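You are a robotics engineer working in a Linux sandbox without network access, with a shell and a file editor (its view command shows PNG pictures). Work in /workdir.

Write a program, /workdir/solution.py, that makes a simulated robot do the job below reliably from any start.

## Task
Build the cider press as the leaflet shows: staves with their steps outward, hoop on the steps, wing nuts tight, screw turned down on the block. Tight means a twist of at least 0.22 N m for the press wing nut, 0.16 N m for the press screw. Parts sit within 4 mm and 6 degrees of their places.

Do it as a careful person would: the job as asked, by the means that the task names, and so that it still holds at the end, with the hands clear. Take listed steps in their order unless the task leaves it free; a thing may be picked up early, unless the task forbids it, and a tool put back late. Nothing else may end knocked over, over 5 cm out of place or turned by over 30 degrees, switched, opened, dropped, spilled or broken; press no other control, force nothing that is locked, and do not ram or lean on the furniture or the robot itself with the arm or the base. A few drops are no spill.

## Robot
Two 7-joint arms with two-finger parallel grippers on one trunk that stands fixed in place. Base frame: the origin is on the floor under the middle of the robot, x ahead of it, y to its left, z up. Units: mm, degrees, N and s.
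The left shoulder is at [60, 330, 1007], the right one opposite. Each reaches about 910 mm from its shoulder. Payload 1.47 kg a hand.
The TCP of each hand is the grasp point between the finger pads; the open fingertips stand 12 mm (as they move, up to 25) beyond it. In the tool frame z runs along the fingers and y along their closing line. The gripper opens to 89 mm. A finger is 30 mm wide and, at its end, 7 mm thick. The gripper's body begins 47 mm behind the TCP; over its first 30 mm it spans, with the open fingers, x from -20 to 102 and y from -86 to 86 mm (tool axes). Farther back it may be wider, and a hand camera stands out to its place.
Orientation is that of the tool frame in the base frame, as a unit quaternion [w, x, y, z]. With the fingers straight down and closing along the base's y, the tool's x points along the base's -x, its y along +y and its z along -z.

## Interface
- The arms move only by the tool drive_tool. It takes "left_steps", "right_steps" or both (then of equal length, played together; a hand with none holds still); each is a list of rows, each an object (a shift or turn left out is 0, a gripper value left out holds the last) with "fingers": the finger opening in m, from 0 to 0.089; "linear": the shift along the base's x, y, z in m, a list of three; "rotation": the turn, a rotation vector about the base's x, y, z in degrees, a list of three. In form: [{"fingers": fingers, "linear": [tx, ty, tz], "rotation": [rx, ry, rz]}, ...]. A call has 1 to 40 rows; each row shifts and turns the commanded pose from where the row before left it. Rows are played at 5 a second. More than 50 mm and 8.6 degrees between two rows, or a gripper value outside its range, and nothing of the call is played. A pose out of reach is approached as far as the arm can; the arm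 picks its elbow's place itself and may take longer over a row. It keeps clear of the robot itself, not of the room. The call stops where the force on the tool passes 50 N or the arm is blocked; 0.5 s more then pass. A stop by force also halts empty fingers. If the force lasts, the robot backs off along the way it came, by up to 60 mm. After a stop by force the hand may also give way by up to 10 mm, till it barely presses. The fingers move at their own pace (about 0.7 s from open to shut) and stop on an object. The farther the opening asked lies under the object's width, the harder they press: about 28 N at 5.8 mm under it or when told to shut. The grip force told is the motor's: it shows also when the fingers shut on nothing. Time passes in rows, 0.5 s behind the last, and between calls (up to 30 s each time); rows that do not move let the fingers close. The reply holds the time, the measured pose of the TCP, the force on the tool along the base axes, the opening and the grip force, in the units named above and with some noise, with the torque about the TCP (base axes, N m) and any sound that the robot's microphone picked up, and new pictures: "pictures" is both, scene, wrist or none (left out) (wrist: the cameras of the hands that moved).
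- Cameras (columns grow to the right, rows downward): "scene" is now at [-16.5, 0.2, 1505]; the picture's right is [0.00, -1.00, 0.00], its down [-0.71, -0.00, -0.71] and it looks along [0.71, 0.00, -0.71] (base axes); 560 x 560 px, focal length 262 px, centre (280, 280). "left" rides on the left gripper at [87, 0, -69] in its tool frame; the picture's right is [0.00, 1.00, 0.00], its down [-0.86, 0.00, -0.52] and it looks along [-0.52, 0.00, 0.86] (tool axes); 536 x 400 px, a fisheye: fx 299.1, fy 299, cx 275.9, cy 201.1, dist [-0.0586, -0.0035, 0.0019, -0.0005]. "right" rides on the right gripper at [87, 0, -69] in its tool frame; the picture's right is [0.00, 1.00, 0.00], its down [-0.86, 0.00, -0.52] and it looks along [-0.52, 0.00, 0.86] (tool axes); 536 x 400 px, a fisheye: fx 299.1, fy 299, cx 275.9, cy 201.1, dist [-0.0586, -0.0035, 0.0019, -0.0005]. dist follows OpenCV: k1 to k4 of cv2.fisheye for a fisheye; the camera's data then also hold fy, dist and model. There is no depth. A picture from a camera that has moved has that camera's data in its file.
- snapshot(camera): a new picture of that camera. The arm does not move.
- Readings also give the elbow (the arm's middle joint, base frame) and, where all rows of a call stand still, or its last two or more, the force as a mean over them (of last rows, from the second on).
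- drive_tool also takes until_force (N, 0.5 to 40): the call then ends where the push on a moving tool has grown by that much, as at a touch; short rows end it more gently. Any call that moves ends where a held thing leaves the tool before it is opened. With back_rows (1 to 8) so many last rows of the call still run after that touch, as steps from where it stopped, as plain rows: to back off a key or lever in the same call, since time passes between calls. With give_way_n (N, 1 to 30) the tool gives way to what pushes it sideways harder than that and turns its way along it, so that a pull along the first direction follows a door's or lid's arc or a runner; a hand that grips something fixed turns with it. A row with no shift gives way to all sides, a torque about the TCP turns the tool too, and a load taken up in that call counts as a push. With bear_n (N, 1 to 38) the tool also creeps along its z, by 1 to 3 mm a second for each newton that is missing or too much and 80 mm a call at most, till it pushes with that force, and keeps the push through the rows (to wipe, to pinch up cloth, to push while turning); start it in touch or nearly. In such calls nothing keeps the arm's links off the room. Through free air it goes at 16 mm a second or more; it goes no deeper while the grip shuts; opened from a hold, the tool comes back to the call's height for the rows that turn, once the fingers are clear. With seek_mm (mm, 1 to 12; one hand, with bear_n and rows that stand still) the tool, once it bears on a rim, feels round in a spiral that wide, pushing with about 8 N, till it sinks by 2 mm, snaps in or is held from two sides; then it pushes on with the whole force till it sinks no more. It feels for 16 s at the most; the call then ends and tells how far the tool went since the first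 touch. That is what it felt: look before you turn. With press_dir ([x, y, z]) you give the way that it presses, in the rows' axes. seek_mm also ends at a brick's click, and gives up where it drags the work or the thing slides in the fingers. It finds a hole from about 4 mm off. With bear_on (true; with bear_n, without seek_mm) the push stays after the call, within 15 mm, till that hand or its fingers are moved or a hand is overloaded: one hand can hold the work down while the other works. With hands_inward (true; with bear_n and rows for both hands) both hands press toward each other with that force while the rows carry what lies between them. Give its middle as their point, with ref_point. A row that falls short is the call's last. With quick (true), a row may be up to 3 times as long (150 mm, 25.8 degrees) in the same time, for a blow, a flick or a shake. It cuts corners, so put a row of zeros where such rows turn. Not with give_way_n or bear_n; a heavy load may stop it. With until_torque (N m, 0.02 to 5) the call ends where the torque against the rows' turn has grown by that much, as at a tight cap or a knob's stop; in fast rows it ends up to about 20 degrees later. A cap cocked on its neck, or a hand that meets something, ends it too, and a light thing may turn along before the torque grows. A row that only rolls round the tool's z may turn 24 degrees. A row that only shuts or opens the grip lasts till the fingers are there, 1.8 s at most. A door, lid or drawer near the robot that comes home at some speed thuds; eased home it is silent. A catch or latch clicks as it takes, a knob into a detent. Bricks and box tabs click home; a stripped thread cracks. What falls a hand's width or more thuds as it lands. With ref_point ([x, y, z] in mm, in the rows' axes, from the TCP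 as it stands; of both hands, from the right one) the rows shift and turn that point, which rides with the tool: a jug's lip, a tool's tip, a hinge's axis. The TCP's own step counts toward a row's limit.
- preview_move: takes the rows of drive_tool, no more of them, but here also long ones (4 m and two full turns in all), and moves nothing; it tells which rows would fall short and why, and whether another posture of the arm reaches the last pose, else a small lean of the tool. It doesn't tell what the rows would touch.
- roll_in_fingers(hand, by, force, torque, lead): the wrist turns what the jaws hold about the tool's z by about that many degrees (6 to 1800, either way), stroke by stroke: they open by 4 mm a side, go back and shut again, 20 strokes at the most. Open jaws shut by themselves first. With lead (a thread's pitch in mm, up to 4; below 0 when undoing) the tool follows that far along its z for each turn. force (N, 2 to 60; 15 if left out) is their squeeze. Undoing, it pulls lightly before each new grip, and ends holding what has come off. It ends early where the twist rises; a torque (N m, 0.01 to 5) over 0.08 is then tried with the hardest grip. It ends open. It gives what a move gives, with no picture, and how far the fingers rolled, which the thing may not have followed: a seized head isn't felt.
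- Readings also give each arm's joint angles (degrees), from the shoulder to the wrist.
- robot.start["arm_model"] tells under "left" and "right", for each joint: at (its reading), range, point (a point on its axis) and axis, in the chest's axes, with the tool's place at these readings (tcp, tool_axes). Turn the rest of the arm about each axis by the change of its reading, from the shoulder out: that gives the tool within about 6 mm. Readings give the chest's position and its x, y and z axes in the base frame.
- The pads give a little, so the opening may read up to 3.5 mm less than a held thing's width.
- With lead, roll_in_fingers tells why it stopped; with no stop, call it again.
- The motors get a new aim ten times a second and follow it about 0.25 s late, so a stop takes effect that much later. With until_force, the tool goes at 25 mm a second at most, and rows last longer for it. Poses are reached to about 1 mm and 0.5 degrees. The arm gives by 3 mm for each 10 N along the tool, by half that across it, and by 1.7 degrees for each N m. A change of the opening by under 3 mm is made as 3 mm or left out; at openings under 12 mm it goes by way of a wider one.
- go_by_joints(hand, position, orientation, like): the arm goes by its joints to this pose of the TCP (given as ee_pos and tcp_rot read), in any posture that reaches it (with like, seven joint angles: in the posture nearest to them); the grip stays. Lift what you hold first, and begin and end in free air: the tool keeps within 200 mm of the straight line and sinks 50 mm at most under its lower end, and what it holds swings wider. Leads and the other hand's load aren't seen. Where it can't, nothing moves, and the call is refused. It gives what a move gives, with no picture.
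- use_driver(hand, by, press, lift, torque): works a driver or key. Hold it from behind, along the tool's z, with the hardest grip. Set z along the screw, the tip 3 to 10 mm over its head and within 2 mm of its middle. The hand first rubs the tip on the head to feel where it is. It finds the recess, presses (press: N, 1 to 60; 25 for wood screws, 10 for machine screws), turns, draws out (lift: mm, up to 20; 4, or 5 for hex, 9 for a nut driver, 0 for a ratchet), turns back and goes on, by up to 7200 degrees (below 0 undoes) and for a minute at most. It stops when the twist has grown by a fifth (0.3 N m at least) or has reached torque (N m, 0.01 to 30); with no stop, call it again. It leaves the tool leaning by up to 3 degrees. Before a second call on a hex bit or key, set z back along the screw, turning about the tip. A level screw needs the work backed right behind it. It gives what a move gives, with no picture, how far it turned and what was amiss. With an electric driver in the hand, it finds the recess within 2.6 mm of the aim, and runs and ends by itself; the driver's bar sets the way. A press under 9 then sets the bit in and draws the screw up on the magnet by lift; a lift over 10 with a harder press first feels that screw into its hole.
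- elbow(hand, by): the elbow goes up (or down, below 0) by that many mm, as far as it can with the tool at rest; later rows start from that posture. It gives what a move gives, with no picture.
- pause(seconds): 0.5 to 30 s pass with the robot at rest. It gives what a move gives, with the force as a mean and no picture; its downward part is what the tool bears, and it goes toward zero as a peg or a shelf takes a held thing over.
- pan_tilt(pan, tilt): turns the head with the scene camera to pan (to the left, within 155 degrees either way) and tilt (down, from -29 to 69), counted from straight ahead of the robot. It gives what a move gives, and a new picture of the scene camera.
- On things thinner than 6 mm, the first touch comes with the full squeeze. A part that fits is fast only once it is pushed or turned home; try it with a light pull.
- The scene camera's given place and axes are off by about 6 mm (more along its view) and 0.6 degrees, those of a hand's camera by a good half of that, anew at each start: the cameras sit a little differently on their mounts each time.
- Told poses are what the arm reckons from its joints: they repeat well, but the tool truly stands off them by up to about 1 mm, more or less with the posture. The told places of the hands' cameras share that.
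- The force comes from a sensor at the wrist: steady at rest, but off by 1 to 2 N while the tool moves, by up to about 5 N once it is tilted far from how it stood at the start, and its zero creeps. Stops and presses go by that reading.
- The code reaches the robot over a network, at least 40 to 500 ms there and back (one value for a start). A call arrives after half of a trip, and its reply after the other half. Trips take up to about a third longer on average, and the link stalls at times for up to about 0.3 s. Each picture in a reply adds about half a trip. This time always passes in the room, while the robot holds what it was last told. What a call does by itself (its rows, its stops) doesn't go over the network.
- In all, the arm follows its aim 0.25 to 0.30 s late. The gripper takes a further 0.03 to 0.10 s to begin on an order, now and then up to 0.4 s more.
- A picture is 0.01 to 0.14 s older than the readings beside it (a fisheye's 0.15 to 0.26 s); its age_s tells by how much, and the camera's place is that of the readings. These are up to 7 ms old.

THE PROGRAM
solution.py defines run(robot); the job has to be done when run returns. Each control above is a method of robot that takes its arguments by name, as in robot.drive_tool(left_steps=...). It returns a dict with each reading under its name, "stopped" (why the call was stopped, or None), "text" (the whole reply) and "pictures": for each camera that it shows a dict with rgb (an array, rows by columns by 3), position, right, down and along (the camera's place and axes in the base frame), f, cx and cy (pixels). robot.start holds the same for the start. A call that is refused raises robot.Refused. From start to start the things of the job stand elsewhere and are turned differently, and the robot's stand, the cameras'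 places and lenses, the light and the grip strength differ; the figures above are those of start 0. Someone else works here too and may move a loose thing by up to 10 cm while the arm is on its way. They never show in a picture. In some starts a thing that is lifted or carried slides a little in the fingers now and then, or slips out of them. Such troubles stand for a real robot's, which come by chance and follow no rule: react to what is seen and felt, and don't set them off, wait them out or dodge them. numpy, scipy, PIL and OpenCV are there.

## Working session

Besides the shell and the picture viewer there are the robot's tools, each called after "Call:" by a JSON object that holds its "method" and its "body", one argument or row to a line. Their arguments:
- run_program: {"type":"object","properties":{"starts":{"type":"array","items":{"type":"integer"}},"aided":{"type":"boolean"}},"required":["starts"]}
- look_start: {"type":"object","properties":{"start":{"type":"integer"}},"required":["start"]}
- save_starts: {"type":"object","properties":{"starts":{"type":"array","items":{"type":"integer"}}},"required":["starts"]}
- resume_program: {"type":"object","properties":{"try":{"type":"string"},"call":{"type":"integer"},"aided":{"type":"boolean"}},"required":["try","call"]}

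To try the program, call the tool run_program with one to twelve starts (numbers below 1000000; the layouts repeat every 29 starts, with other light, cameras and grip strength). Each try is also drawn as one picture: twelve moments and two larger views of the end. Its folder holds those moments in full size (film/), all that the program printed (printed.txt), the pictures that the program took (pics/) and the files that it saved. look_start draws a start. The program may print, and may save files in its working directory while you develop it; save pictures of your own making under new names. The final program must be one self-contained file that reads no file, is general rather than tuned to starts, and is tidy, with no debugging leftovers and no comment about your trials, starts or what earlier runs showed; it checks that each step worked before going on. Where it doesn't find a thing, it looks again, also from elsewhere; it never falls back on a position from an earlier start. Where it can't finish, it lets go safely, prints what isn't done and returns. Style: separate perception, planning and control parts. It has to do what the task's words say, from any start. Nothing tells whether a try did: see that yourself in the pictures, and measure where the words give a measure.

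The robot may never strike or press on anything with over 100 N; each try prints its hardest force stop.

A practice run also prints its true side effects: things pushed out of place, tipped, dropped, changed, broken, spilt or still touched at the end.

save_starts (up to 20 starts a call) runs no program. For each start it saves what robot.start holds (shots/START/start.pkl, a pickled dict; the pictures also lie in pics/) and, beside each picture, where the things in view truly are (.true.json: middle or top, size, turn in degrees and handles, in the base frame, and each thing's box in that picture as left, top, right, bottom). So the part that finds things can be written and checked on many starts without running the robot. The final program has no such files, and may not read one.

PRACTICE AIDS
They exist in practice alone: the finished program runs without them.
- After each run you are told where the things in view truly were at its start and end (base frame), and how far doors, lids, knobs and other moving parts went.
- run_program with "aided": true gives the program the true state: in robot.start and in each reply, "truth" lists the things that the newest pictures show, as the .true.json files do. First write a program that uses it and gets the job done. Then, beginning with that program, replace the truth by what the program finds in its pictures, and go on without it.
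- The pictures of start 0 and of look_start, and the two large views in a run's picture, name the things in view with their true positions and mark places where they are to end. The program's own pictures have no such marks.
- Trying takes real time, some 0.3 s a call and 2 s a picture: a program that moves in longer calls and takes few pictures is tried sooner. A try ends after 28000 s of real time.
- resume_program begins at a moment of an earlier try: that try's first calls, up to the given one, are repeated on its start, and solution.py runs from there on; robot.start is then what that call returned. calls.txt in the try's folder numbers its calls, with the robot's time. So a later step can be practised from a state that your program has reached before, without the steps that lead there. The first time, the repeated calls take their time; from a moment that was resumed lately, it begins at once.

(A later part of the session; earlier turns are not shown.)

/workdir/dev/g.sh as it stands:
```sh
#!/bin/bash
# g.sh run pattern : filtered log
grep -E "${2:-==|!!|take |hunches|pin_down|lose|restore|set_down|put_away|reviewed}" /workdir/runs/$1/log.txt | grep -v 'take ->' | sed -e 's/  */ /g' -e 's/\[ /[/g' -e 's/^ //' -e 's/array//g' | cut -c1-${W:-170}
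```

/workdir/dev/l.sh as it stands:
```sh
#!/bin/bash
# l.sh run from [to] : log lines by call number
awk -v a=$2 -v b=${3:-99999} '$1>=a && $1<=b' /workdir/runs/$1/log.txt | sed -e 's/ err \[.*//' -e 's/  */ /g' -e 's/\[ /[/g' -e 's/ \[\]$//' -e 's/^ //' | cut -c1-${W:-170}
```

```bash
cd /workdir && cat src/b_shapes.py src/f_bench.py
```

```text
# ======================================================================================
# Shapes: each part has its origin in the middle of its underside, with z up
# ======================================================================================

def both(half):
    return -half, half


ROUND = 1       # the period of a shape that is alike all round
TRAY, SLOT_FLOOR, SLOT_RING = 40.0, 20.0, 70.0
POST_SPAN, SHOULDER, POST_TOP = 122.0, 190.0, 242.0
STAVE_HEIGHT, STEP_HEIGHT = 120.0, 96.0

PRESS = Shape(
    Box(both(99), both(144), (0, 19), 'red'),
    Tube(92, (19, TRAY - 0.1), None),
    Box((-119, -88), both(12), (25, TRAY), None),
    *[Box((62.35, 77.65), both(14.6), (TRAY - 0.2, TRAY), 'dark', spin(z=a)) for a in range(0, 360, 30)],
    *[Tube(radius, z, stuff, at=shift(y=side * POST_SPAN)) for side in (-1, 1)
      for radius, z, stuff in ((8.5, (19, SHOULDER), None), (5, (SHOULDER, POST_TOP), 'steel'))], period=180)
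STAVE = Shape(Box(both(7), both(14), (0, STEP_HEIGHT), 'wood'),
              Box((-7, 1), both(14), (STEP_HEIGHT, STAVE_HEIGHT), 'wood'))
RACK = Shape(Box(both(68), both(54), (0, 20), 'wood'))
HOOP = Shape(Tube(77, (0, 22), 'dark', bore=73.6),
             Box(both(6.6), (76, 102), (1, 22), 'dark'), Box(both(6.6), (-102, -76), (1, 22), 'dark'), period=180)
BLOCK = Shape(Tube(59, (0, 16), 'wood'), Tube(18, (16, 126), 'wood'), Tube(13.8, (126, 130), 'steel'), period=ROUND)
BEAM = Shape(Box(both(17.9), both(142), (0, 26), 'red'),
             Tube(12.9, (25.9, 26.1), 'brass', bore=6.9), Tube(6.9, (25.9, 26.1), 'dark'),
             *[Tube(5.8, (25.9, 26.1), 'dark', at=shift(y=side * POST_SPAN)) for side in (-1, 1)], period=180)
COLLAR = Shape(Tube(13, (0, 8), 'brass', bore=5.6), period=ROUND)
NUT = Shape(Tube(9, (0, 10), 'steel', bore=5.3),
            Box((8.8, 19), both(1.9), (4, 23.6), 'steel'), Box((-19, -8.8), both(1.9), (4, 23.6), 'steel'),
            period=180)
SCREW = Shape(Tube(5.9, (0, 87), 'steel'), Tube(10.9, (87, 105), 'dark'),
              Tube(6.4, both(35.7), 'dark', at=shift(z=96) @ spin(y=90)), period=180)
STAND = Shape(Tube(30, (0, 5.3), 'wood'), Tube(18, (5.3, 42), 'wood'), period=ROUND)
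LEAFLET = Shape(Box((0, 2), both(210), (0, 301), 'print', spin(y=28.8)), Box((0, 191), both(210), (0, 2), 'print'))

IN_RACK = [(STAVE, shift(x, y, 6)) for x in (46, 0, -46) for y in (-26, 26)]
IN_STAND = [(SCREW, shift(z=9))]
FULL_RACK = Shape(*RACK.pieces, *[piece for shape, at in IN_RACK for piece in shape.placed(at)])
FULL_STAND = Shape(*STAND.pieces, *[piece for shape, at in IN_STAND for piece in shape.placed(at)], period=180)
CONTENTS = {FULL_RACK: (RACK, IN_RACK), FULL_STAND: (STAND, IN_STAND)}

# The leaflet's steps: each part with its seat in the frame of the press.
LEAFLET_STEPS = ([(STAVE, spin(z=angle) @ shift(SLOT_RING, 0, SLOT_FLOOR))
                  for angle in (0, 30, 60, 90, 120, 150, -30, -60, -90, -120, -150, 180)]
                 + [(HOOP, shift(z=SLOT_FLOOR + STEP_HEIGHT)), (BLOCK, shift(z=TRAY)), (BEAM, shift(z=SHOULDER))]
                 + [(COLLAR, shift(0, side * POST_SPAN, 216)) for side in (1, -1)]
                 + [(NUT, shift(0, side * POST_SPAN, 233)) for side in (1, -1)] + [(SCREW, shift(z=184.5))])
BERTHS = {RACK: IN_RACK, STAND: IN_STAND, PRESS: LEAFLET_STEPS}


def fingertip(opening):
    """How far the fingertips stand beyond the TCP; they swing on links of 55 mm."""
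    return np.sqrt(55 ** 2 - (opening / 2 - 9) ** 2) - 29.9


def gripper(opening):
    """The hand in the tool frame."""
    return gripper_in_whole_mm(round(opening))


@functools.lru_cache(maxsize=None)
def gripper_in_whole_mm(opening):
    gap, tip = opening / 2, fingertip(opening)
    pieces = [Box((-22, 28), both(44), (-95, -47), None), Box((-33, 36), both(15), (-155, -85), None),
              Box((-55, -26), both(17.5), (-118, -83), None), Box((28, 73), both(6), (-130, -90), None),
              Tube(55, (-280, -155), None)]
    for side in (-1, 1):
        pieces += [Tube(27, (-85, -47), None, at=shift(2, side * 24)), Tube(35, (-155, -85), None, at=shift(1, side * 14)),
                   Box(both(15), (side * gap, side * (gap + 7)), (tip - 45, tip), 'dark'),
                   Box(both(15), (side * (gap + 2), side * (gap + 13)), (tip - 50, tip - 12), None),
                   Box(both(16), (side * (gap + 2), side * (gap + 30)), (tip - 72, tip - 40), None),
                   Box(both(9), (side * 20, side * (56 + gap * 0.67)), (-75, -34), None)]
    return Shape(*pieces)


def fingers(opening):
    """The ends of the two fingers, as the hand's camera sees them."""
    gap, tip = opening / 2, fingertip(opening)
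    pieces = [Box(both(20), both(90), (-90, tip - 38), None)]
    for side in (-1, 1):
        pieces += [Box((-15, 13), (side * gap, side * (gap + 2)), (tip - 36, tip - 1.9), 'dark'),
                   Box(both(15), (side * (gap + 2), side * (gap + 7.5)), (tip - 15, tip - 2.2), 'dark'),
                   Box(both(15), (side * (gap + 2), side * (gap + 12)), (tip - 38, tip - 15), None)]
    return Shape(*pieces, plain=True)


@functools.lru_cache(maxsize=None)
def whole_hand(opening):
    return Shape(*gripper(opening).pieces, Box((73, 105), both(15), (-95, -65), None))


# ======================================================================================
# Perception: what stands where
# ======================================================================================

STANDING = (4, 4, 0.01, 0.01, 0.01, 4)      # spread of a guess for a thing that stands on the table
SURE = 0.2                                  # least quality of a sighting that is believed
SHARP = 0.38                                # least share of a loose part's edges that pictures from all round show


class Trouble(Exception):
    """A step did not go as planned."""


class Thing:
    def __init__(self, shape, pose, holder=None):
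        self.shape, self.pose, self.holder = shape, pose, holder
        self.fitted = False
        self.mishaps = collections.Counter()        # how often each arm and grip has failed on it

    @property
    def middle(self):
        return carry(self.pose, self.shape.middle)


def joined(group):
    """The shape of things together, in the frame of the first."""
    if len(group) == 1:
        return group[0].shape
    back = inverse(group[0].pose)
    return Shape(*[piece for thing in group for piece in thing.shape.placed(back @ thing.pose)],
                 period=max(thing.shape.period for thing in group))


def relocate(group, pose):
    """Moves things together so that the first comes to a pose."""
    change = pose @ inverse(group[0].pose)
    for thing in group:
        thing.pose = change @ thing.pose


class Bench:
    """The table and all that is known to be on it."""

    def __init__(self, press, supplies):
        self.press = Thing(PRESS, press)
        self.height = press[2, 3]
        self.things = [self.press]
        self.lost = []          # groups of things that are still to be found
        self.palettes = {}
        for shape in supplies:
            holder, contents = CONTENTS.get(shape, (shape, []))
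            holder = Thing(holder, np.eye(4))
            self.lost.append([holder] + [Thing(part, at, holder) for part, at in contents])

    def loose(self, shape):
        return [thing for thing in self.things if thing.shape is shape and not thing.fitted]

    def on_press(self, thing):
        points = carry(inverse(self.press.pose) @ thing.pose, thing.shape.skin())
        return (np.abs(points[:, :2]) < PRESS.pieces[0].half[:2] - 5).all(1).any()

    def strays(self):
        """Loose parts that lie on the press."""
        return [thing for shape in KINDS for thing in self.loose(shape) if self.on_press(thing)]

    def group(self, thing):
        """The things that move as one with this: a holder and all that stands in it, the holder first."""
        holder = thing.holder or thing
        return [holder] + [other for other in self.things if other.holder is holder]

    def lose(self, group):
        group[0].holder, group[0].fitted = None, False
        self.things = [thing for thing in self.things if thing not in group]
        self.lost.append(group)

    def restore(self, group, pose):
        relocate(group, pose)
        self.lost.remove(group)
        self.things += group

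    def blockers(self, *skip):
        return [(thing.shape, thing.pose) for thing in self.things if thing not in skip]

    def around(self, point, reach, skip=()):
        return [thing for thing in self.things
                if thing not in skip and np.linalg.norm(thing.middle - point) < reach + thing.shape.size]

    def apart(self, points, skip, far):
        """How far the points stay from the things, or `far` if that is less."""
        middle = (points.min(0) + points.max(0)) / 2
        for thing in self.around(middle, np.linalg.norm(points.max(0) - middle) + far, skip):
            far = thing.shape.gap(carry(inverse(thing.pose), points), far)
        return far

    def room(self, shape, pose, skip=(), far=50.0, step=7.0):
        """How far a shape at a pose stays from the table and from the things."""
        points = carry(pose, shape.skin(step))
        return self.apart(points, skip, min(far, points[:, 2].min() - self.height))

    def fine_room(self, shape, pose, skip=(), far=12.0):
        """The same, exact enough for fingers that reach in between parts."""
        least = self.room(shape, pose, skip, far, 3.0)
        for thing in self.around(pose[:3, 3], 80, skip) if least > 0 else ():
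            least = shape.gap(carry(inverse(pose) @ thing.pose, thing.shape.skin()), least)
        return least

    def standing(self, pictures, shape):
        """The best sighting of a further thing of this shape that stands on the table, or None."""
        blockers = self.blockers()
        guesses = proposals(pictures, shape, shift(z=self.height), WORK_AREA, blockers, 4 if shape.size > 90 else 2)
        sightings = [Sighting(pictures, shape, pose, STANDING, blockers) for _, pose in guesses]
        sightings = [seen for seen in sightings
                     if seen.quality > SURE and self.room(shape, seen.pose, far=0, step=4.0) > -2]
        return max(sightings, key=lambda seen: seen.quality, default=None)

    def take_stock(self, pictures, groups):
        """Looks for lost things that stand on the table, large ones first."""
        for group in sorted(groups, key=lambda group: -joined(group).size):
            seen = self.standing(pictures, joined(group))
            if seen:
                self.restore(group, seen.pose)

    def check(self, pictures, group):
        """Follows a thing, with what it holds, as far as it has shifted, or counts it as lost."""
        thing = group[0]
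        seen = Sighting(pictures, thing.shape, thing.pose, (1.5, 1.5, 0.3, 0.1, 0.1, 1.5), self.blockers(thing))
        if seen.count < 25:
            return
        if seen.quality < 0.1 or (seen.support < SHARP and not thing.fitted):
            self.lose(group)
        elif not thing.fitted and np.linalg.norm(carry(seen.pose, thing.shape.middle) - thing.middle) > 1.5:
            relocate(group, seen.pose)

    def charts(self, pictures):
        return [Chart(picture, self.blockers(), self.height) for picture in pictures]

    def hunches(self, pictures, thing):
        """Poses in which a lost part may lie, well apart; those that fit well and lie near its last place come first."""
        (near, far), (right, left) = WORK_AREA
        shape, poses = thing.shape, []
        traces = Traces(self.charts(pictures), self.palettes, shape, (near, right, self.height), (far, left, self.height + 290), 4.0)
        seen = self.standing(pictures, shape)
        guesses = [(worth - np.linalg.norm((carry(pose, shape.middle) - thing.middle)[:2]) / 800, pose)
                   for worth, pose in ([(1, seen.pose)] if seen else []) + traces.guesses() if worth > 0.15]
        for _, pose in sorted(guesses, key=lambda guess: -guess[0]):
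            middle = carry(pose, shape.middle)
            if all(np.linalg.norm(carry(other, shape.middle) - middle) > 50 for other in poses) and self.room(shape, pose) < 22:
                poses.append(pose)
        return poses

    def berths(self, shape):
        """The places for a part in racks, stands and the press, turned in the ways that they allow."""
        turns = range(0, 180, 30) if shape in (NUT, SCREW) else (0, 180)
        return [thing.pose @ at @ spin(z=turn) for thing in self.things for part, at in BERTHS.get(thing.shape, [])
                for turn in turns if part is shape]

    def pin_down(self, pictures, shape, hunch):
        """The best sighting of a lost part that lies any way round near a hunch, or None."""
        def sight(pose):
            return Sighting(pictures, shape, pose, (2, 2, 2, *turns), blockers, pose @ shift(*shape.middle))

        def best(sightings):
            return max(sightings, key=lambda seen: seen.quality + 0.02 * (lean(seen.pose) < 30)
                       - (self.room(shape, seen.pose, hollow, 0, 4.0) < -4))

        middle, reach, blockers = carry(hunch, shape.middle), shape.size + 25, self.blockers()
        low = np.maximum(middle - reach, [-np.inf, -np.inf, self.height])
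        traces = Traces(self.charts(pictures), self.palettes, shape, low, middle + reach, max(1.2, reach / 50))
        turns = np.minimum(10, 150 / np.maximum(np.roll(shape.extent, 1), np.roll(shape.extent, 2)))
        hollow = [thing for thing in self.things if thing.shape in (RACK, STAND, PRESS, BEAM)]
        seen = best([sight(pose) for pose in [hunch, *traces.variants(60)]])
        seen = best([seen] + [sight(seen.pose @ flip) for flip in shape.flips()]
                    + [Sighting(pictures, shape, pose, (0.7, 0.7, 0.5, 0.3, 0.3, 1 + 10 * (shape in (NUT, SCREW))), blockers)
                       for pose in self.berths(shape) if np.linalg.norm(carry(pose, shape.middle) - middle) < 30])
        if seen.quality < SURE / 2 or seen.support < SHARP or self.room(shape, seen.pose, hollow, 0, 4.0) < -4:
            return None
        level = shape.levelled(seen.pose)
        if np.linalg.norm(turn_between(level, seen.pose)) < 8:
            flat = Sighting(pictures, shape, level, (1, 1, 1, 0.01, 0.01, 2), blockers)
            seen = flat if flat.quality > 0.95 * seen.quality else seen
        return seen


def find_press(pictures, height):
    """The pose of the press with its long side across the robot's view, or None."""
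    guesses = proposals(pictures, PRESS, shift(z=height), WORK_AREA, [], 2)
    seen = max((Sighting(pictures, PRESS, pose, (5, 5, 5, 0.01, 0.01, 3), []) for _, pose in guesses),
               key=lambda seen: seen.support)
    turn = heading(seen.pose)
    return seen.pose @ spin(z=wrap(turn, 180) - turn) if seen.support > 0.35 else None
```

```bash
cd /workdir && cat src/e_search.py && sed -n 95,249p src/c_camera.py
```

```text
# ======================================================================================
# Perception: finding things
# ======================================================================================

def agreement(pictures, shape, pose, blockers):
    """How well the pictures show the shape's colours where it would be, from 0 to 1."""
    points = carry(pose, shape.skin(round(2 + shape.size / 12)))
    values = [np.zeros(1)]
    for picture in pictures:
        pixels, eye = picture.project(points), picture.pose[:3, 3]
        rays = (points - eye) / np.linalg.norm(points - eye, axis=1, keepdims=True)
        hits = [other.hit(carry(inverse(at), eye), rays @ at[:3, :3])
                for other, at in [(shape, pose), *picture.hand(), *blockers]]
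        depth, stuff = hits[0]
        shown = picture.shows(pixels) & (depth <= np.min([hit[0] for hit in hits], axis=0))
        values += [sample(image, pixels[None])[0][shown & (stuff == name)] for name, image in picture.colours().items()]
    return np.concatenate(values).mean()


class Sighting:
    """A shape's pose, improved from a guess by fitting its edges to pictures.

    The spread tells how far off the guess may be: three shifts and three turns in the frame `axes`,
    or else along the base axes through the shape's middle.
    """

    def __init__(self, pictures, shape, guess, spread, blockers, axes=None):
        axes = shift(*carry(guess, shape.middle)) if axes is None else axes
        spread, self.pose = np.array(spread, float), guess
        backs = [inverse(picture.pose) @ axes for picture in pictures]
        near = min(np.linalg.norm(back[:3, 3]) for back in backs)
        reach = np.clip(2.5 * 300 / near * (spread[:3].max() + np.radians(spread[3:].max()) * shape.size), 4, 40)
        for first in (True, False):
            start = inverse(axes) @ self.pose
            outlines = [Outline(picture, shape, self.pose, [*picture.hand(), *blockers]) for picture in pictures]
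            fit = Fit(outlines, lambda x: [back @ small_move(x) @ start for back in backs], spread)
            fit.search(round(reach)).settle() if first else fit.settle((2, 2))
            self.pose = axes @ small_move(fit.x) @ start
        self.support, self.count, self.error = fit.support, fit.count, fit.error
        self.agreement = agreement(pictures, shape, self.pose, blockers)
        self.quality = self.support * self.agreement * min(1, self.count / 20)


def probes(shape, rest, cell):
    """Points that tell a resting shape from what is round it: rows of x, y, z and weight for each stuff."""
    half = np.ceil((shape.size + np.linalg.norm(carry(rest, shape.middle)[:2])) / cell) + 6
    side = np.arange(-half, half + 1) * cell
    spots = np.stack(np.meshgrid(side, side, [0.0]), -1).reshape(-1, 3)
    sky = 1e5 * UP
    depth, stuff = shape.hit(carry(inverse(rest), sky), (spots - sky) / sky[2] @ rest[:3, :3])
    inside = np.isfinite(depth)
    storey = max(10, 4 * cell)
    spots[inside, 2] = storey * np.round((sky[2] - depth[inside]) / storey)
    away, nearest = distance_transform_edt(~inside.reshape(len(side), -1), return_indices=True)
    spots[:, 2] = spots[:, 2].reshape(away.shape)[tuple(nearest)].ravel()
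    band = (away.ravel() > 1) & (away.ravel() < 4.5)
    names = [name for name in sorted(set(stuff[inside]) - {None})]
    share = {name: np.mean(stuff[inside] == name) for name in names}
    found = {name: np.column_stack([spots, (stuff == name) / inside.sum()])[inside & (stuff == name)] for name in names}
    main = max(share, key=share.get)
    found[main] = np.vstack([found[main], np.column_stack([spots, band / -band.sum()])[band]])
    return found


def overhead(pictures, masks, grid, stuff):
    """How much each of the points in a grid looks like a stuff; near and steep views count most."""
    total, weights = 0.0, 1e-3
    for picture, mask in zip(pictures, masks):
        pixels, line = picture.project(grid), picture.pose[:3, 3] - grid
        weight = sample(mask, pixels) * picture.shows(pixels) * (300 * line[..., 2] / (line ** 2).sum(-1)) ** 4
        total, weights = total + weight * sample(picture.colours()[stuff], pixels), weights + weight
    return np.float32(total / weights)


def proposals(pictures, shape, rest, area, blockers, count):
    """The likeliest poses for a shape that lies as in `rest`, but anywhere in the area and turned any way."""
    cell = np.clip(shape.size / 25, 1.5, 5)
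    marks = probes(shape, shift(z=-rest[2, 3]) @ rest, cell)
    half = int(max(np.linalg.norm(rows[:, :2], axis=1).max() for rows in marks.values()) / cell) + 2
    xs, ys = (np.arange(low - half * cell, high + half * cell, cell) for low, high in area)
    grid = np.stack(np.meshgrid(xs, ys, [rest[2, 3]], indexing='ij'), -1)[:, :, 0]
    masks = [picture.free(blockers) for picture in pictures]
    layers = [(overhead(pictures, masks, grid + z * UP, stuff), rows[rows[:, 2] == z])
              for stuff, rows in marks.items() for z in np.unique(rows[:, 2])
              if np.abs(rows[rows[:, 2] == z, 3]).sum() > 0.03]
    turns = np.arange(0, shape.period, 7.5)
    scores = np.zeros((len(turns), len(xs) - 2 * half, len(ys) - 2 * half), np.float32)
    for score, turn in zip(scores, turns):
        for image, rows in layers:
            kernel = np.zeros((2 * half + 1, 2 * half + 1), np.float32)
            at = np.rint(carry(spin(z=turn), rows[:, :3]) / cell).astype(int) + half
            np.add.at(kernel, (at[:, 0], at[:, 1]), rows[:, 3])
            score += cv2.matchTemplate(image, kernel, cv2.TM_CCORR)
    found = []
    for _ in range(count):
        k, i, j = np.unravel_index(scores.argmax(), scores.shape)
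        found.append((scores[k, i, j], shift(xs[i + half], ys[j + half]) @ spin(z=turns[k]) @ rest))
        alike = np.abs(wrap(turns - turns[k], shape.period)) < 25
        scores[alike, max(i - 4, 0):i + 5, max(j - 4, 0):j + 5] = -1
    return found


class Chart:
    """What the known things and the table should show in a picture, at every second pixel."""
    PACE = 2
    BINS = np.array([[-0.4, 1.3, 56], [-1.1, 0.6, 44], [-1.8, 1.2, 30]])     # from, to and count for each tint

    def __init__(self, picture, things, height):
        self.picture = picture
        grid = np.stack(np.meshgrid(*[np.arange(0.0, n, self.PACE) for n in picture.size]), -1)
        rays = picture.rays(grid).reshape(-1, 3) @ picture.pose[:3, :3].T
        eye = picture.pose[:3, 3]
        depths = [(height - eye[2]) / np.minimum(rays[:, 2], -1e-3)]
        depths += [shape.hit(carry(inverse(pose), eye), rays @ pose[:3, :3])[0] for shape, pose in things]
        self.depth = np.float32(np.min(depths, axis=0).reshape(grid.shape[:2]))
        self.free = picture.free()[::self.PACE, ::self.PACE]
        nearest, shapes = np.argmin(depths, axis=0), [None] + [shape for shape, _ in things]
        spots = eye + rays * depths[0][:, None]
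        beside = np.any([(spots[:, k] < low) | (spots[:, k] > high) for k, (low, high) in enumerate(WORK_AREA)], axis=0)
        self.beside = (beside & (nearest == 0)).reshape(self.depth.shape)
        self.masks = {shape: np.uint8(np.isin(nearest, [k for k, other in enumerate(shapes) if other is shape])).reshape(self.depth.shape)
                      for shape in shapes}
        low, high, count = self.BINS.T
        tints = picture.tints()[::self.PACE, ::self.PACE] - picture.mount.table
        self.bins = tuple(np.moveaxis(np.clip((tints - low) / (high - low) * count, 0, count - 1).astype(int), -1, 0))

    def novelty(self, shape, palettes):
        """Per pixel: from -1 where it looks like what is known to be there, to 1 where it looks like the shape."""
        stuffs = {piece.stuff for piece in shape.pieces}
        like = np.max([self.picture.colours()[stuff] for stuff in stuffs], axis=0)[::self.PACE, ::self.PACE]
        new = 2e-4 * like + (palettes[shape][self.bins] if shape in palettes else 0)
        old = 3e-5 + np.max([cv2.dilate(mask, np.ones((3, 3))) * palettes[known][self.bins]
                             for known, mask in self.masks.items() if known in palettes], axis=0)
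        novelty = (new - old) / (new + old)
        return np.float32(np.where(self.beside, np.minimum(novelty, 0.3), novelty))


def learn_palettes(charts):
    """How common each colour is on each shape; None stands for the table."""
    palettes = {}
    for shape in charts[0].masks:
        counts = np.zeros(Chart.BINS[:, 2].astype(int))
        for chart in charts:
            inside = (cv2.erode(chart.masks[shape], np.ones((2, 2))) > 0) & (chart.free > 0) & ~chart.beside
            np.add.at(counts, tuple(bins[inside] for bins in chart.bins), 1)
        palettes[shape] = gaussian_filter(counts, 1.0) / (counts.sum() + 20)
    return palettes


class Traces:
    """Where in a box of space the pictures show a shape's colours that nothing known accounts for."""

    def __init__(self, charts, palettes, shape, low, high, cell):
        self.shape, self.low, self.cell = shape, np.array(low, float), cell
        xs, ys, zs = (np.arange(a, b, cell) for a, b in zip(low, high))
        floor = np.stack(np.meshgrid(xs, ys, [0.0], indexing='ij'), -1)[:, :, 0]
        total, weights = np.zeros((2, len(xs), len(ys), len(zs)), np.float32)
        for chart in charts:
            novelty, picture = chart.novelty(shape, palettes), chart.picture
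            for k, z in enumerate(zs):
                pixels, far = picture.project(floor + z * UP), np.linalg.norm(floor + z * UP - picture.pose[:3, 3], axis=-1)
                at = pixels / Chart.PACE
                weight = picture.shows(pixels) * sample(chart.free, at) * (far < sample(chart.depth, at) + 2) * 300 / far
                total[..., k] += weight * sample(novelty, at)
                weights[..., k] += weight
        self.scores = np.pad(total / (weights + 0.6) - 0.3 * np.exp(-weights), 1, constant_values=-1)
        self.dice = np.random.default_rng(0)
        points = shape.middle + (shape.extent + 8) * self.dice.uniform(-1, 1, (30000, 3))
        distance = shape.distance(points)
        self.inside = points[distance < -0.7][:120] - shape.middle
        self.shell = points[(distance > 3) & (distance < 7)][:80] - shape.middle

    def worth(self, turns, places):
        """How well the shape, turned and with its middle at each place, fills the traces."""
        def mean(points):
            at = np.rint((points @ turns.transpose(0, 2, 1) + places[:, None] - self.low) / self.cell).astype(int) + 1
            return self.scores[tuple(np.moveaxis(np.clip(at, 0, np.array(self.scores.shape) - 1), -1, 0))].mean(1)
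        return mean(self.inside) - 0.3 * mean(self.shell).clip(-0.5)

    def climb(self, turns, places, scale):
        """Improves poses by random steps; gives (worth, pose) pairs, the best first."""
        worth = self.worth(turns, places)
        for share in np.geomspace(scale, 0.08, 90):
            angles = self.dice.normal(size=places.shape) * share * np.minimum(0.5, 6 / self.shape.extent[[1, 2, 0]].clip(self.shape.extent[[2, 0, 1]]))
            new_turns = turns @ Rotation.from_rotvec(angles).as_matrix()
            new_places = places + self.dice.normal(size=places.shape) * 5 * share
            new_worth = self.worth(new_turns, new_places)
            better = new_worth > worth
            turns[better], places[better], worth[better] = new_turns[better], new_places[better], new_worth[better]
        poses = np.tile(np.eye(4), (len(worth), 1, 1))
        poses[:, :3, :3], poses[:, :3, 3] = turns, places - turns @ self.shape.middle
        return [(worth[k], poses[k]) for k in np.argsort(-worth)]

    def guesses(self):
        """Poses that fill the traces well, as (worth, pose) pairs, the best first."""
        chance = gaussian_filter(self.scores, 1.0)[1:-1, 1:-1, 1:-1].clip(1e-3).astype(float) ** 3
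        cells = np.unravel_index(self.dice.choice(chance.size, 20000, p=chance.ravel() / chance.sum()), chance.shape)
        turns = Rotation.from_quat(self.dice.normal(size=(20000, 4)) * np.where(np.arange(20000)[:, None] % 4, 1, [0.1, 0.1, 1, 1])).as_matrix()
        anchors = self.inside[self.dice.integers(len(self.inside), size=20000)]
        places = self.low + np.column_stack(cells) * self.cell - np.einsum('nij,nj->ni', turns, anchors)
        best = np.argsort(-np.concatenate([self.worth(turns[k:k + 4000], places[k:k + 4000]) for k in range(0, 20000, 4000)]))[:400]
        return self.climb(turns[best], places[best], 1.5)

    def variants(self, count):
        """The best guess, and the other ways round in which the shape could lie there."""
        guesses = self.guesses()
        top, pose = guesses[0]
        turns = np.repeat(pose[:3, :3] @ Rotation.create_group('O').as_matrix(), 3, axis=0)
        guesses += self.climb(turns, np.tile(carry(pose, self.shape.middle), (len(turns), 1)), 0.6)
        skin, kept = self.shape.skin(), []
        for worth, pose in sorted(guesses, key=lambda guess: -guess[0]):
            if len(kept) < count and worth > top - 0.25 and all(
                    self.shape.distance(carry(inverse(other) @ pose, skin)).max() > 4.5 for other in kept):
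                kept.append(pose)
        return kept

    def colours(self):
        """How much each pixel looks like each stuff, from 0 to 1."""
        if self._colours is None:
            red, blue, bright = np.moveaxis(self.tints() - self.mount.table, -1, 0)
            table = ramp(np.hypot(red, 0.7 * blue), 0.1, 0.05)
            around = [cv2.resize(cv2.GaussianBlur(cv2.resize(a, None, fx=0.25, fy=0.25, interpolation=cv2.INTER_AREA),
                                                  (0, 0), 10), tuple(self.size))
                      for a in ((table + 1e-3) * bright, table + 1e-3)]
            bright = bright - around[0] / around[1]
            painted = ramp(red + 1.3 * blue, 0.3, 0.5) * ramp(red, 0.35, 0.55)
            warm = ramp(red, 0.1, 0.2) * ramp(blue - 0.15 * red, -0.07, -0.2) * (1 - painted)
            plain = (1 - warm) * (1 - painted)
            grey = np.clip(red + blue, 0, 0.4)
            dark = np.maximum(ramp(0.8 * grey - bright, 0.6, 0.9), ramp(grey, 0.1, 0.2) * ramp(bright, 0.1, -0.1))
            steel = np.maximum(ramp(bright + 0.7 * grey, 0.3, 0.5), 0.7 * ramp(grey, 0.1, 0.2))
            self._colours = {'table': table, 'print': 1 - table, 'wood': warm, 'brass': warm, 'red': painted,
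                             'dark': plain * dark, 'steel': plain * steel}
        return self._colours


def ramp(value, none, full):
    return np.clip((value - none) / (full - none), 0, 1)


def sample(image, pixels):
    pixels = pixels.astype(np.float32)
    return cv2.remap(image, pixels[..., 0], pixels[..., 1], cv2.INTER_LINEAR, borderMode=cv2.BORDER_REPLICATE)


class Outline:
    """The edges of a shape that one picture should show, and where they are found in it."""
    PACE = 0.5

    def __init__(self, picture, shape, pose, blockers=(), spacing=2.5):
        self.picture = picture
        local = inverse(picture.pose) @ pose
        eye = inverse(local)[:3, 3]
        points, along = shape.edges(eye, spacing * np.linalg.norm(eye - shape.middle) / picture.focal[0])
        self.points, self.along = points, along
        pixels, normal, length = self.project(local)
        far = np.linalg.norm(points - eye, axis=1)
        rays = picture.rays(np.vstack([pixels + k * normal for k in (0, -0.7, 0.7, -2.5, 2.5)]))
        count = len(points)
        depth, stuff = (a.reshape(3, count) for a in shape.hit(eye, rays[:3 * count] @ local[:3, :3]))
        depth = np.minimum(depth, 1e5)
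        crease = np.abs(depth[1] + depth[2] - 2 * far) > 0.25 * far / picture.focal[0]
        crease = depth[1:].max(0) == 1e5 if shape.plain else crease | (stuff[1] != stuff[2])
        keep = (depth[0] > far - 0.5) & crease & picture.shows(pixels)
        share = np.minimum(length * far / picture.focal[0], 1)      # an edge seen end on counts for less
        keep &= np.diff(np.floor(np.cumsum(share)), prepend=0) > 0
        for other, other_pose in blockers:
            back = inverse(other_pose) @ picture.pose
            hidden = other.hit(back[:3, 3], rays[3 * count:] @ back[:3, :3].T)[0].reshape(2, count)
            keep &= hidden.min(0) > far - 6
        self.keep = keep  # DEV
        self.points, self.along = points[keep], along[keep]
        self.found = self.normal = np.zeros((keep.sum(), 2))
        self.strength = np.zeros(keep.sum())

    def project(self, local):
        """Pixels, edge normals and pixels per mm of edge, for a pose in the camera's frame."""
        pixels = self.picture.lens(carry(local, self.points))
        run = (self.picture.lens(carry(local, self.points + 0.1 * self.along)) - pixels) / 0.1
        length = np.linalg.norm(run, axis=1) + 1e-9
        return pixels, run[:, ::-1] * [1, -1] / length[:, None], length

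    def scan(self, local, reach):
        """Colour contrast along each edge normal, out to `reach` pixels either way."""
        self.found, self.normal, _ = self.project(local)
        steps = np.arange(-reach - 0.5, reach + 0.51, self.PACE)
        lines = self.found[:, None] + steps[:, None] * self.normal[:, None]
        run = self.normal[:, None, ::-1] * [1, -1]
        contrasts = []
        for image in self.picture.lights:
            light = sum(sample(image, lines + k * run) for k in (-1, 0, 1)) / 3
            slope = np.linalg.norm(light[:, 2:] - light[:, :-2], axis=-1)
            contrasts.append(slope * 100 / GAMMA / (light.mean((1, 2))[:, None] + 0.15 ** GAMMA * 2))
        return np.min(contrasts, axis=0)

    def match(self, local, reach):
        """Moves each edge point onto the clearest edge near it."""
        slope = self.scan(local, reach)
        steps = np.arange(-reach, reach + 0.01, self.PACE)[1:-1]
        before, here, after = slope[:, :-2], slope[:, 1:-1], slope[:, 2:]
        peak = (here > before) & (here >= after)
        best = (peak * np.sqrt(here) * np.exp(-1.5 * (steps / reach) ** 2)).argmax(1)
        before, here, after, peak = (a[np.arange(len(best)), best] for a in (before, here, after, peak))
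        fine = np.clip((before - after) / np.minimum(2 * (before - 2 * here + after), -1e-6), -1, 1)
        self.found = self.found + (steps[best] + self.PACE * fine)[:, None] * self.normal
        self.strength = peak * np.clip((here - 3) / 9, 0, 1)

    def misses(self, local):
        return ((self.picture.lens(carry(local, self.points)) - self.found) * self.normal).sum(1)


class Fit:
    """Finds the numbers x for which outlines lie best on their pictures' edges.

    place(x) gives each outline's pose in its camera's frame, and spread is how far from 0
    each number is expected to lie.
    """

    def __init__(self, outlines, place, spread):
        self.used = [k for k, outline in enumerate(outlines) if len(outline.points) > 3]
        self.outlines, self.place = outlines, place
        self.spread = np.array(spread, float)
        self.x, self.error = np.zeros(len(spread)), self.spread
        self.support = self.count = 0

    def each(self, x):
        poses = self.place(x)
        return [(self.outlines[k], poses[k]) for k in self.used]

    def misses(self, x):
        return np.concatenate([outline.misses(pose) for outline, pose in self.each(x)])

    def slopes(self):
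        here = self.misses(self.x)
        return here, np.column_stack([(self.misses(self.x + 0.01 * unit) - here) / 0.01
                                      for unit in np.eye(len(self.x))])

    def search(self, reach=14):
        """Tries many values within the spread for the one with most contrast under the edges."""
        if self.used:
            contrast = np.vstack([outline.scan(pose, reach) for outline, pose in self.each(self.x)])
            contrast = np.sqrt(np.minimum(contrast, 30))
            slopes = self.slopes()[1]
            some = np.arange(0, len(slopes), 1 + len(slopes) // 400)
            dice, best = np.random.default_rng(0), np.zeros(len(self.x))
            for share in (1.0, 0.3):
                tries = np.vstack([best, best + dice.normal(size=(2500, len(best))) * self.spread * share])
                at = np.rint((tries @ slopes[some].T + reach) / Outline.PACE).astype(int)
                score = contrast[some, np.clip(at, 0, contrast.shape[1] - 1)].mean(1)
                best = tries[(score - 0.02 * ((tries / self.spread) ** 2).sum(1)).argmax()]
            self.x = self.x + best
        return self

    def settle(self, reaches=(3, 2.5, 2, 2)):
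        """Robust least squares; a reach of 0 keeps the edges that were matched before."""
        for reach in reaches if self.used else ():
            for outline, pose in self.each(self.x) if reach else ():
                outline.match(pose, reach)
            strength = np.concatenate([self.outlines[k].strength for k in self.used])
            misses, slopes = self.slopes()
            step = np.zeros(len(self.x))
            for scale in (2.0, 1.0, 0.6, 0.6):
                weight = strength / (1 + ((misses + slopes @ step) / scale) ** 2)
                normal = slopes.T @ (slopes * weight[:, None]) + np.diag(self.spread ** -2)
                step = -np.linalg.solve(normal, slopes.T @ (weight * misses) + self.x / self.spread ** 2)
            self.x = self.x + step
            self.error = np.sqrt(np.diag(np.linalg.inv(normal)))
            self.count = len(strength)
            self.support = np.mean(strength * (np.abs(misses + slopes @ step) < 0.9))
        return self
```

```bash
cd /workdir && python3 -c "
import cv2,numpy as np
a=[cv2.imread('runs/023_start0/pics/%s.png'%n) for n in ('318_left','327_right','336_right','340_right')]
cv2.imwrite('v/a.png',np.vstack([np.hstack(a[:2]),np.hstack(a[2:])]))"; W=200 dev/g.sh 023_start6 | tail -32; for s in 0 2 4 6; do echo S$s; grep -E "tighten|sight level|screw_home" runs/023_start$s/log.txt | sed -e 's/  */ /g' | tr '\n' '|'; echo; done
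```

```text
144 338 take collar right [525.4 -377.8 744.1] lean0 to [744.1 -113.1 956.1] e26 h0>15 tilt20>20 w26 drop0 st314/607 real 362
170 379 set_down -> [0.1 0.3 -0.5 -0.1 -0.4 0. ]
170 379 == step 17 NUT real 394
174 383 take wing nut left [601.7 366.3 751.9] lean0 to [744.6 130.9 973.1] e9 h-112>-15 tilt20>20 w4 drop0 st515/598 real 396
182 396 !! take Trouble('the fingers missed the wing nut')
182 396 !! TROUBLE Trouble('the fingers missed the wing nut')
182 396 == review real 402
221 454 lose NUT [603.9 367.9 751.6]
221 454 hunches NUT [([527., 432., 752.]), ([507., 224., 858.])] 12s
239 497 pin_down NUT (([528.3, 432.1, 754.4]), 'lean0 s0.52 q0.27') 5s
239 497 restore NUT [528.3 432.1 754.4] lean0
239 497 reviewed; lost []
239 497 == step 17 NUT real 479
240 497 take wing nut left [528.3 432.1 754.4] lean0 to [744.6 130.9 973.1] e9 h-107>-15 tilt20>20 w4 drop0 st457/598 real 481
265 546 !! set_down Trouble('the left arm fell short')
265 546 !! TROUBLE Trouble('the left arm fell short')
265 546 == review real 516
300 596 lose NUT [744.3 130.2 986.2]
318 630 pin_down NUT (([743.4, 130. , 985.7]), 'lean0 s0.56 q0.35') 13s
318 630 restore NUT [743.4 130. 985.7] lean0
318 630 reviewed; lost []
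318 630 == step 17 NUT real 584
427 841 == step 18 NUT real 714
431 847 take wing nut right [636.8 -355.6 751.9] lean0 to [744.1 -113.1 973.1] e9 h67>15 tilt20>20 w4 drop0 st476/603 real 717
454 886 set_down -> [0.1 -0.3 -0.4 0.1 -0.2 0.1]
454 886 == step 18 NUT real 748
550 1063 == step 19 SCREW real 851
551 1063 take screw right [736.2 -393.2 801.6] lean0 to [744.4 8.9 924.6] e31 h84>30 tilt33>33 w22 drop0 st620/607 real 852
575 1115 set_down -> [0.6 0.2 -0.3 0.4 0.4 0.3]
575 1115 == step 19 SCREW real 897
690 1326 == review real 1034
724 1374 reviewed; lost []
S0
 179 377 sight level 972.0 > 972.0 (end 964.1) heading 165| 276 557 tighten -> 0.450| 279 561 sight level 962.8 > 964.1 (end 964.1) heading 135| 279 561 screw_home -> True|
S2
 175 357 sight level 972.1 > 971.7 (end 964.0) heading 165| 265 524 tighten -> 0.224| 268 528 sight level 962.5 > 964.0 (end 964.0) heading 139| 268 528 screw_home -> False| 271 532 sight level 964.0 > 964.0 (end 964.0) heading 139| 286 550 tighten -> 0.498| 289 553 sight level 963.8 > 964.0 (end 964.0) heading 132| 289 553 screw_home -> True| 322 604 sight level 972.2 > 972.2 (end 964.0) heading 15| 414 773 tighten -> 0.137| 417 776 sight level 963.0 > 964.0 (end 964.0) heading -12| 417 776 screw_home -> False| 420 781 sight level 964.0 > 964.0 (end 964.0) heading -12| 437 801 tighten -> 0.500| 440 805 sight level 963.9 > 964.0 (end 964.0) heading 161| 440 805 screw_home -> True| 469 854 sight level 922.1 > 922.1 (end 913.0) heading 136| 576 1054 tighten -> 0.572| 579 1058 sight level 906.9 > 913.0 (end 913.0) heading 137| 579 1058 screw_home -> True|
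S4
 236 484 sight level 973.0 > 972.6 (end 964.1) heading 164| 339 667 tighten -> 0.569| 342 671 sight level 963.4 > 963.9 (end 964.1) heading 136| 342 671 screw_home -> True| 376 727 sight level 972.7 > 972.7 (end 964.1) heading 15| 480 914 tighten -> 0.540| 483 918 sight level 963.5 > 964.1 (end 964.1) heading 169| 483 918 screw_home -> True| 512 970 sight level 924.5 > 924.5 (end 913.1) heading 14| 621 1174 tighten -> 0.294| 624 1178 sight level 909.4 > 913.1 (end 913.1) heading 17| 624 1178 screw_home -> True|
S6
 322 648 sight level 973.9 > 973.9 (end 964.1) heading 165| 424 837 tighten -> 0.623| 427 841 sight level 964.7 > 964.7 (end 964.1) heading 134| 427 841 screw_home -> True| 458 889 sight level 972.7 > 971.3 (end 964.1) heading 15| 547 1059 tighten -> 0.664| 550 1063 sight level 962.1 > 964.1 (end 964.1) heading -14| 550 1063 screw_home -> True| 579 1119 sight level 924.2 > 924.2 (end 913.1) heading 30| 687 1322 tighten -> 0.308| 690 1326 sight level 909.1 > 913.1 (end 913.1) heading 30| 690 1326 screw_home -> True|
```

View /workdir/v/a.png

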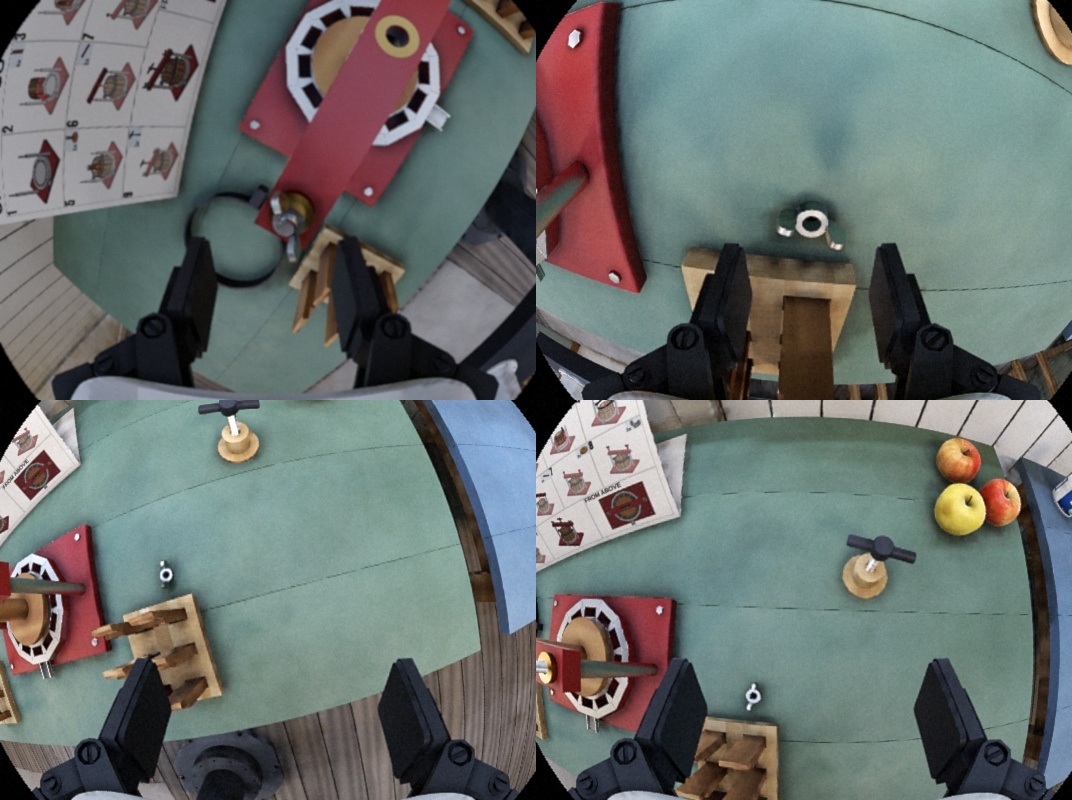

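```bash
cd /workdir && W=200 dev/l.sh 023_start6 174 183; W=200 dev/l.sh 023_start6 240 266; W=150 dev/l.sh 023_start2 255 266;  W=150 dev/l.sh 023_start2 405 415
```

```text
174 383 can_make -> True
174 383 take wing nut left [601.7 366.3 751.9] lean0 to [744.6 130.9 973.1] e9 h-112>-15 tilt20>20 w4 drop0 st515/598 real 396
178 390 see NUT 1 d [2.2 1.6 -0.2 0. 0. -0. ] s0.71 a0.63 n133
180 394 > l [606.6 375.6 779.4] F [-0.1, 0.1, 0.3] M [0.0, -0.03, 0.0] w 26.2
182 396 !! take Trouble('the fingers missed the wing nut')
182 396 !! TROUBLE Trouble('the fingers missed the wing nut')
182 396 == review real 402
183 399 > l [606. 375.7 824. ] F [-0.4, 0.2, -0.2] M [-0.03, -0.07, 0.01] w 25.8
240 497 can_make -> True
240 497 take wing nut left [528.3 432.1 754.4] lean0 to [744.6 130.9 973.1] e9 h-107>-15 tilt20>20 w4 drop0 st457/598 real 481
244 510 see NUT 1 d [0.2 0.9 -0.4 -0. -0. 0.3] s0.70 a0.58 n133
246 513 > l [531.8 440.7 782.4] F [-0.1, 0.0, 0.0] M [0.0, -0.02, 0.01] w 25.5
248 516 > l [531.4 440.6 802.5] F [0.2, -0.2, -0.4] M [0.02, 0.03, -0.01] w 4.2
251 519 see NUT 1 d [0.6 -0. 1.4 0. -0.8 -0.1] s0.48 a0.52 n55
251 519 check_load -> held [0.4 0. -0.7]
251 519 take -> w 4.2 q [-40. 25. 22. 113. 9. 56. -131.]
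252 519 carry [538. 422. 782.] [601. 335. 860.] [638. 284. 906.] [705. 190. 990.] [751. 126. 1046.] [745. 131. 1000.]
256 532 see NUT 1 d [0.5 0. 1.4 0.1 0.7 0. ] s0.52 a0.63 n55
256 532 check_load -> held [0.4 0. -0.7]
256 532 see PRESS 1 d [0.3 0.4 0.3 -0. -0. 0. ] s0.96 a0.61 n687
260 538 > l [737.3 133.5 1024.1] F [-0.1, -0.2, 0.1] M [0.03, 0.03, 0.01] w 4.2 ['stopped in r: the force on the tool changed by as much as w']
262 542 > l [736.3 133.8 1015.4] F [-0.2, -0.7, 2.7] M [0.07, 0.1, 0.0] w 4.2
262 542 enter -> True h2.0
263 542 > l [736.3 133.8 1015.4] F [-1.5, -0.2, 6.6] M [0.09, 0.14, 0.0] w 4.2
263 542 lower -> h2.0
265 546 !! set_down Trouble('the left arm fell short')
265 546 !! TROUBLE Trouble('the left arm fell short')
265 546 == review real 516
266 550 > l [736. 134. 1098.8] F [0.3, -0.2, 0.1] M [0.03, 0.05, 0.01] w 25.8
255 514 > l [737.3 137.2 995.6] F [-6.4, 2.9, 0.5] M [-0.04, 0.13, 0.16] w 20.0 ['stopped in r: the torque grew by the amount asked; the comm']
256 515 idle 0.02 roll 50
257 516 > l [737.3 137.2 995.6] F [-5.7, 3.1, 0.2] M [-0.03, 0.1, 0.15] w 20.0
258 516 > l [737.4 137.3 995.5] F [-4.5, 2.8, 0.1] M [-0.07, 0.08, 0.25] w 20.9
259 518 > l [737.4 137.3 995.5] F [-4.4, 2.5, 0.2] M [-0.05, 0.09, 0.23] w 20.9
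260 519 > l [738.4 136. 996. ] F [-0.2, 0.8, 0.2] M [-0.11, 0.01, 0.14] w 23.2 ['stopped in r: the held thing left the tool; the commanded p']
261 520 > l [738.6 136. 995.9] F [-1.0, 0.1, -0.2] M [-0.05, -0.05, 0.01] w 21.2 ['stopped in r: the held thing left the tool; the commanded p']
262 520 > l [738.5 136. 996. ] F [-0.7, -0.1, 0.0] M [-0.04, -0.07, 0.01] w 21.2
263 521 > l [738.5 136. 995.9] F [-0.6, 0.1, 0.2] M [-0.07, -0.03, 0.0] w 21.2
264 523 > l [738.6 135.9 996.1] F [-0.5, 0.0, -0.4] M [-0.02, -0.08, 0.01] w 20.9
265 524 > l [738.5 136. 995.9] F [-0.6, 0.0, -0.3] M [-0.04, -0.09, 0.01] w 20.9
265 524 tighten -> 0.224
405 763 idle -0.00 roll 48
406 764 > r [738. -114.1 997.3] F [-1.1, -0.1, -0.2] M [-0.02, 0.02, 0.05] w 20.3
407 765 > r [737.9 -114.1 997.2] F [-0.7, 0.1, 0.0] M [-0.1, -0.01, 0.1] w 21.6
408 766 > r [737.9 -114.1 997.2] F [-1.0, 0.0, 0.2] M [-0.07, -0.02, 0.1] w 21.6
409 767 > r [738. -114. 997.1] F [-3.2, -0.6, 0.6] M [-0.12, -0.02, 0.17] w 22.3
410 768 > r [738. -114. 997.1] F [-3.3, -0.6, 0.8] M [-0.12, 0.0, 0.15] w 22.3
411 769 > r [738.6 -114.7 997.6] F [-0.2, -0.3, 1.0] M [0.01, -0.03, 0.01] w 28.4
412 770 > r [737.8 -114.1 998.1] F [-0.1, 0.0, 0.7] M [-0.04, -0.01, 0.0] w 22.9 ['stopped in r): the held thing left the tool; the commanded ']
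413 772 > r [737.9 -113.6 997.6] F [-0.5, -0.1, 0.4] M [-0.02, -0.08, 0.01] w 19.6
414 773 > r [737.9 -113.8 998.1] F [-0.2, -0.1, 0.5] M [-0.01, -0.04, 0.01] w 19.6
414 773 tighten -> 0.137
```

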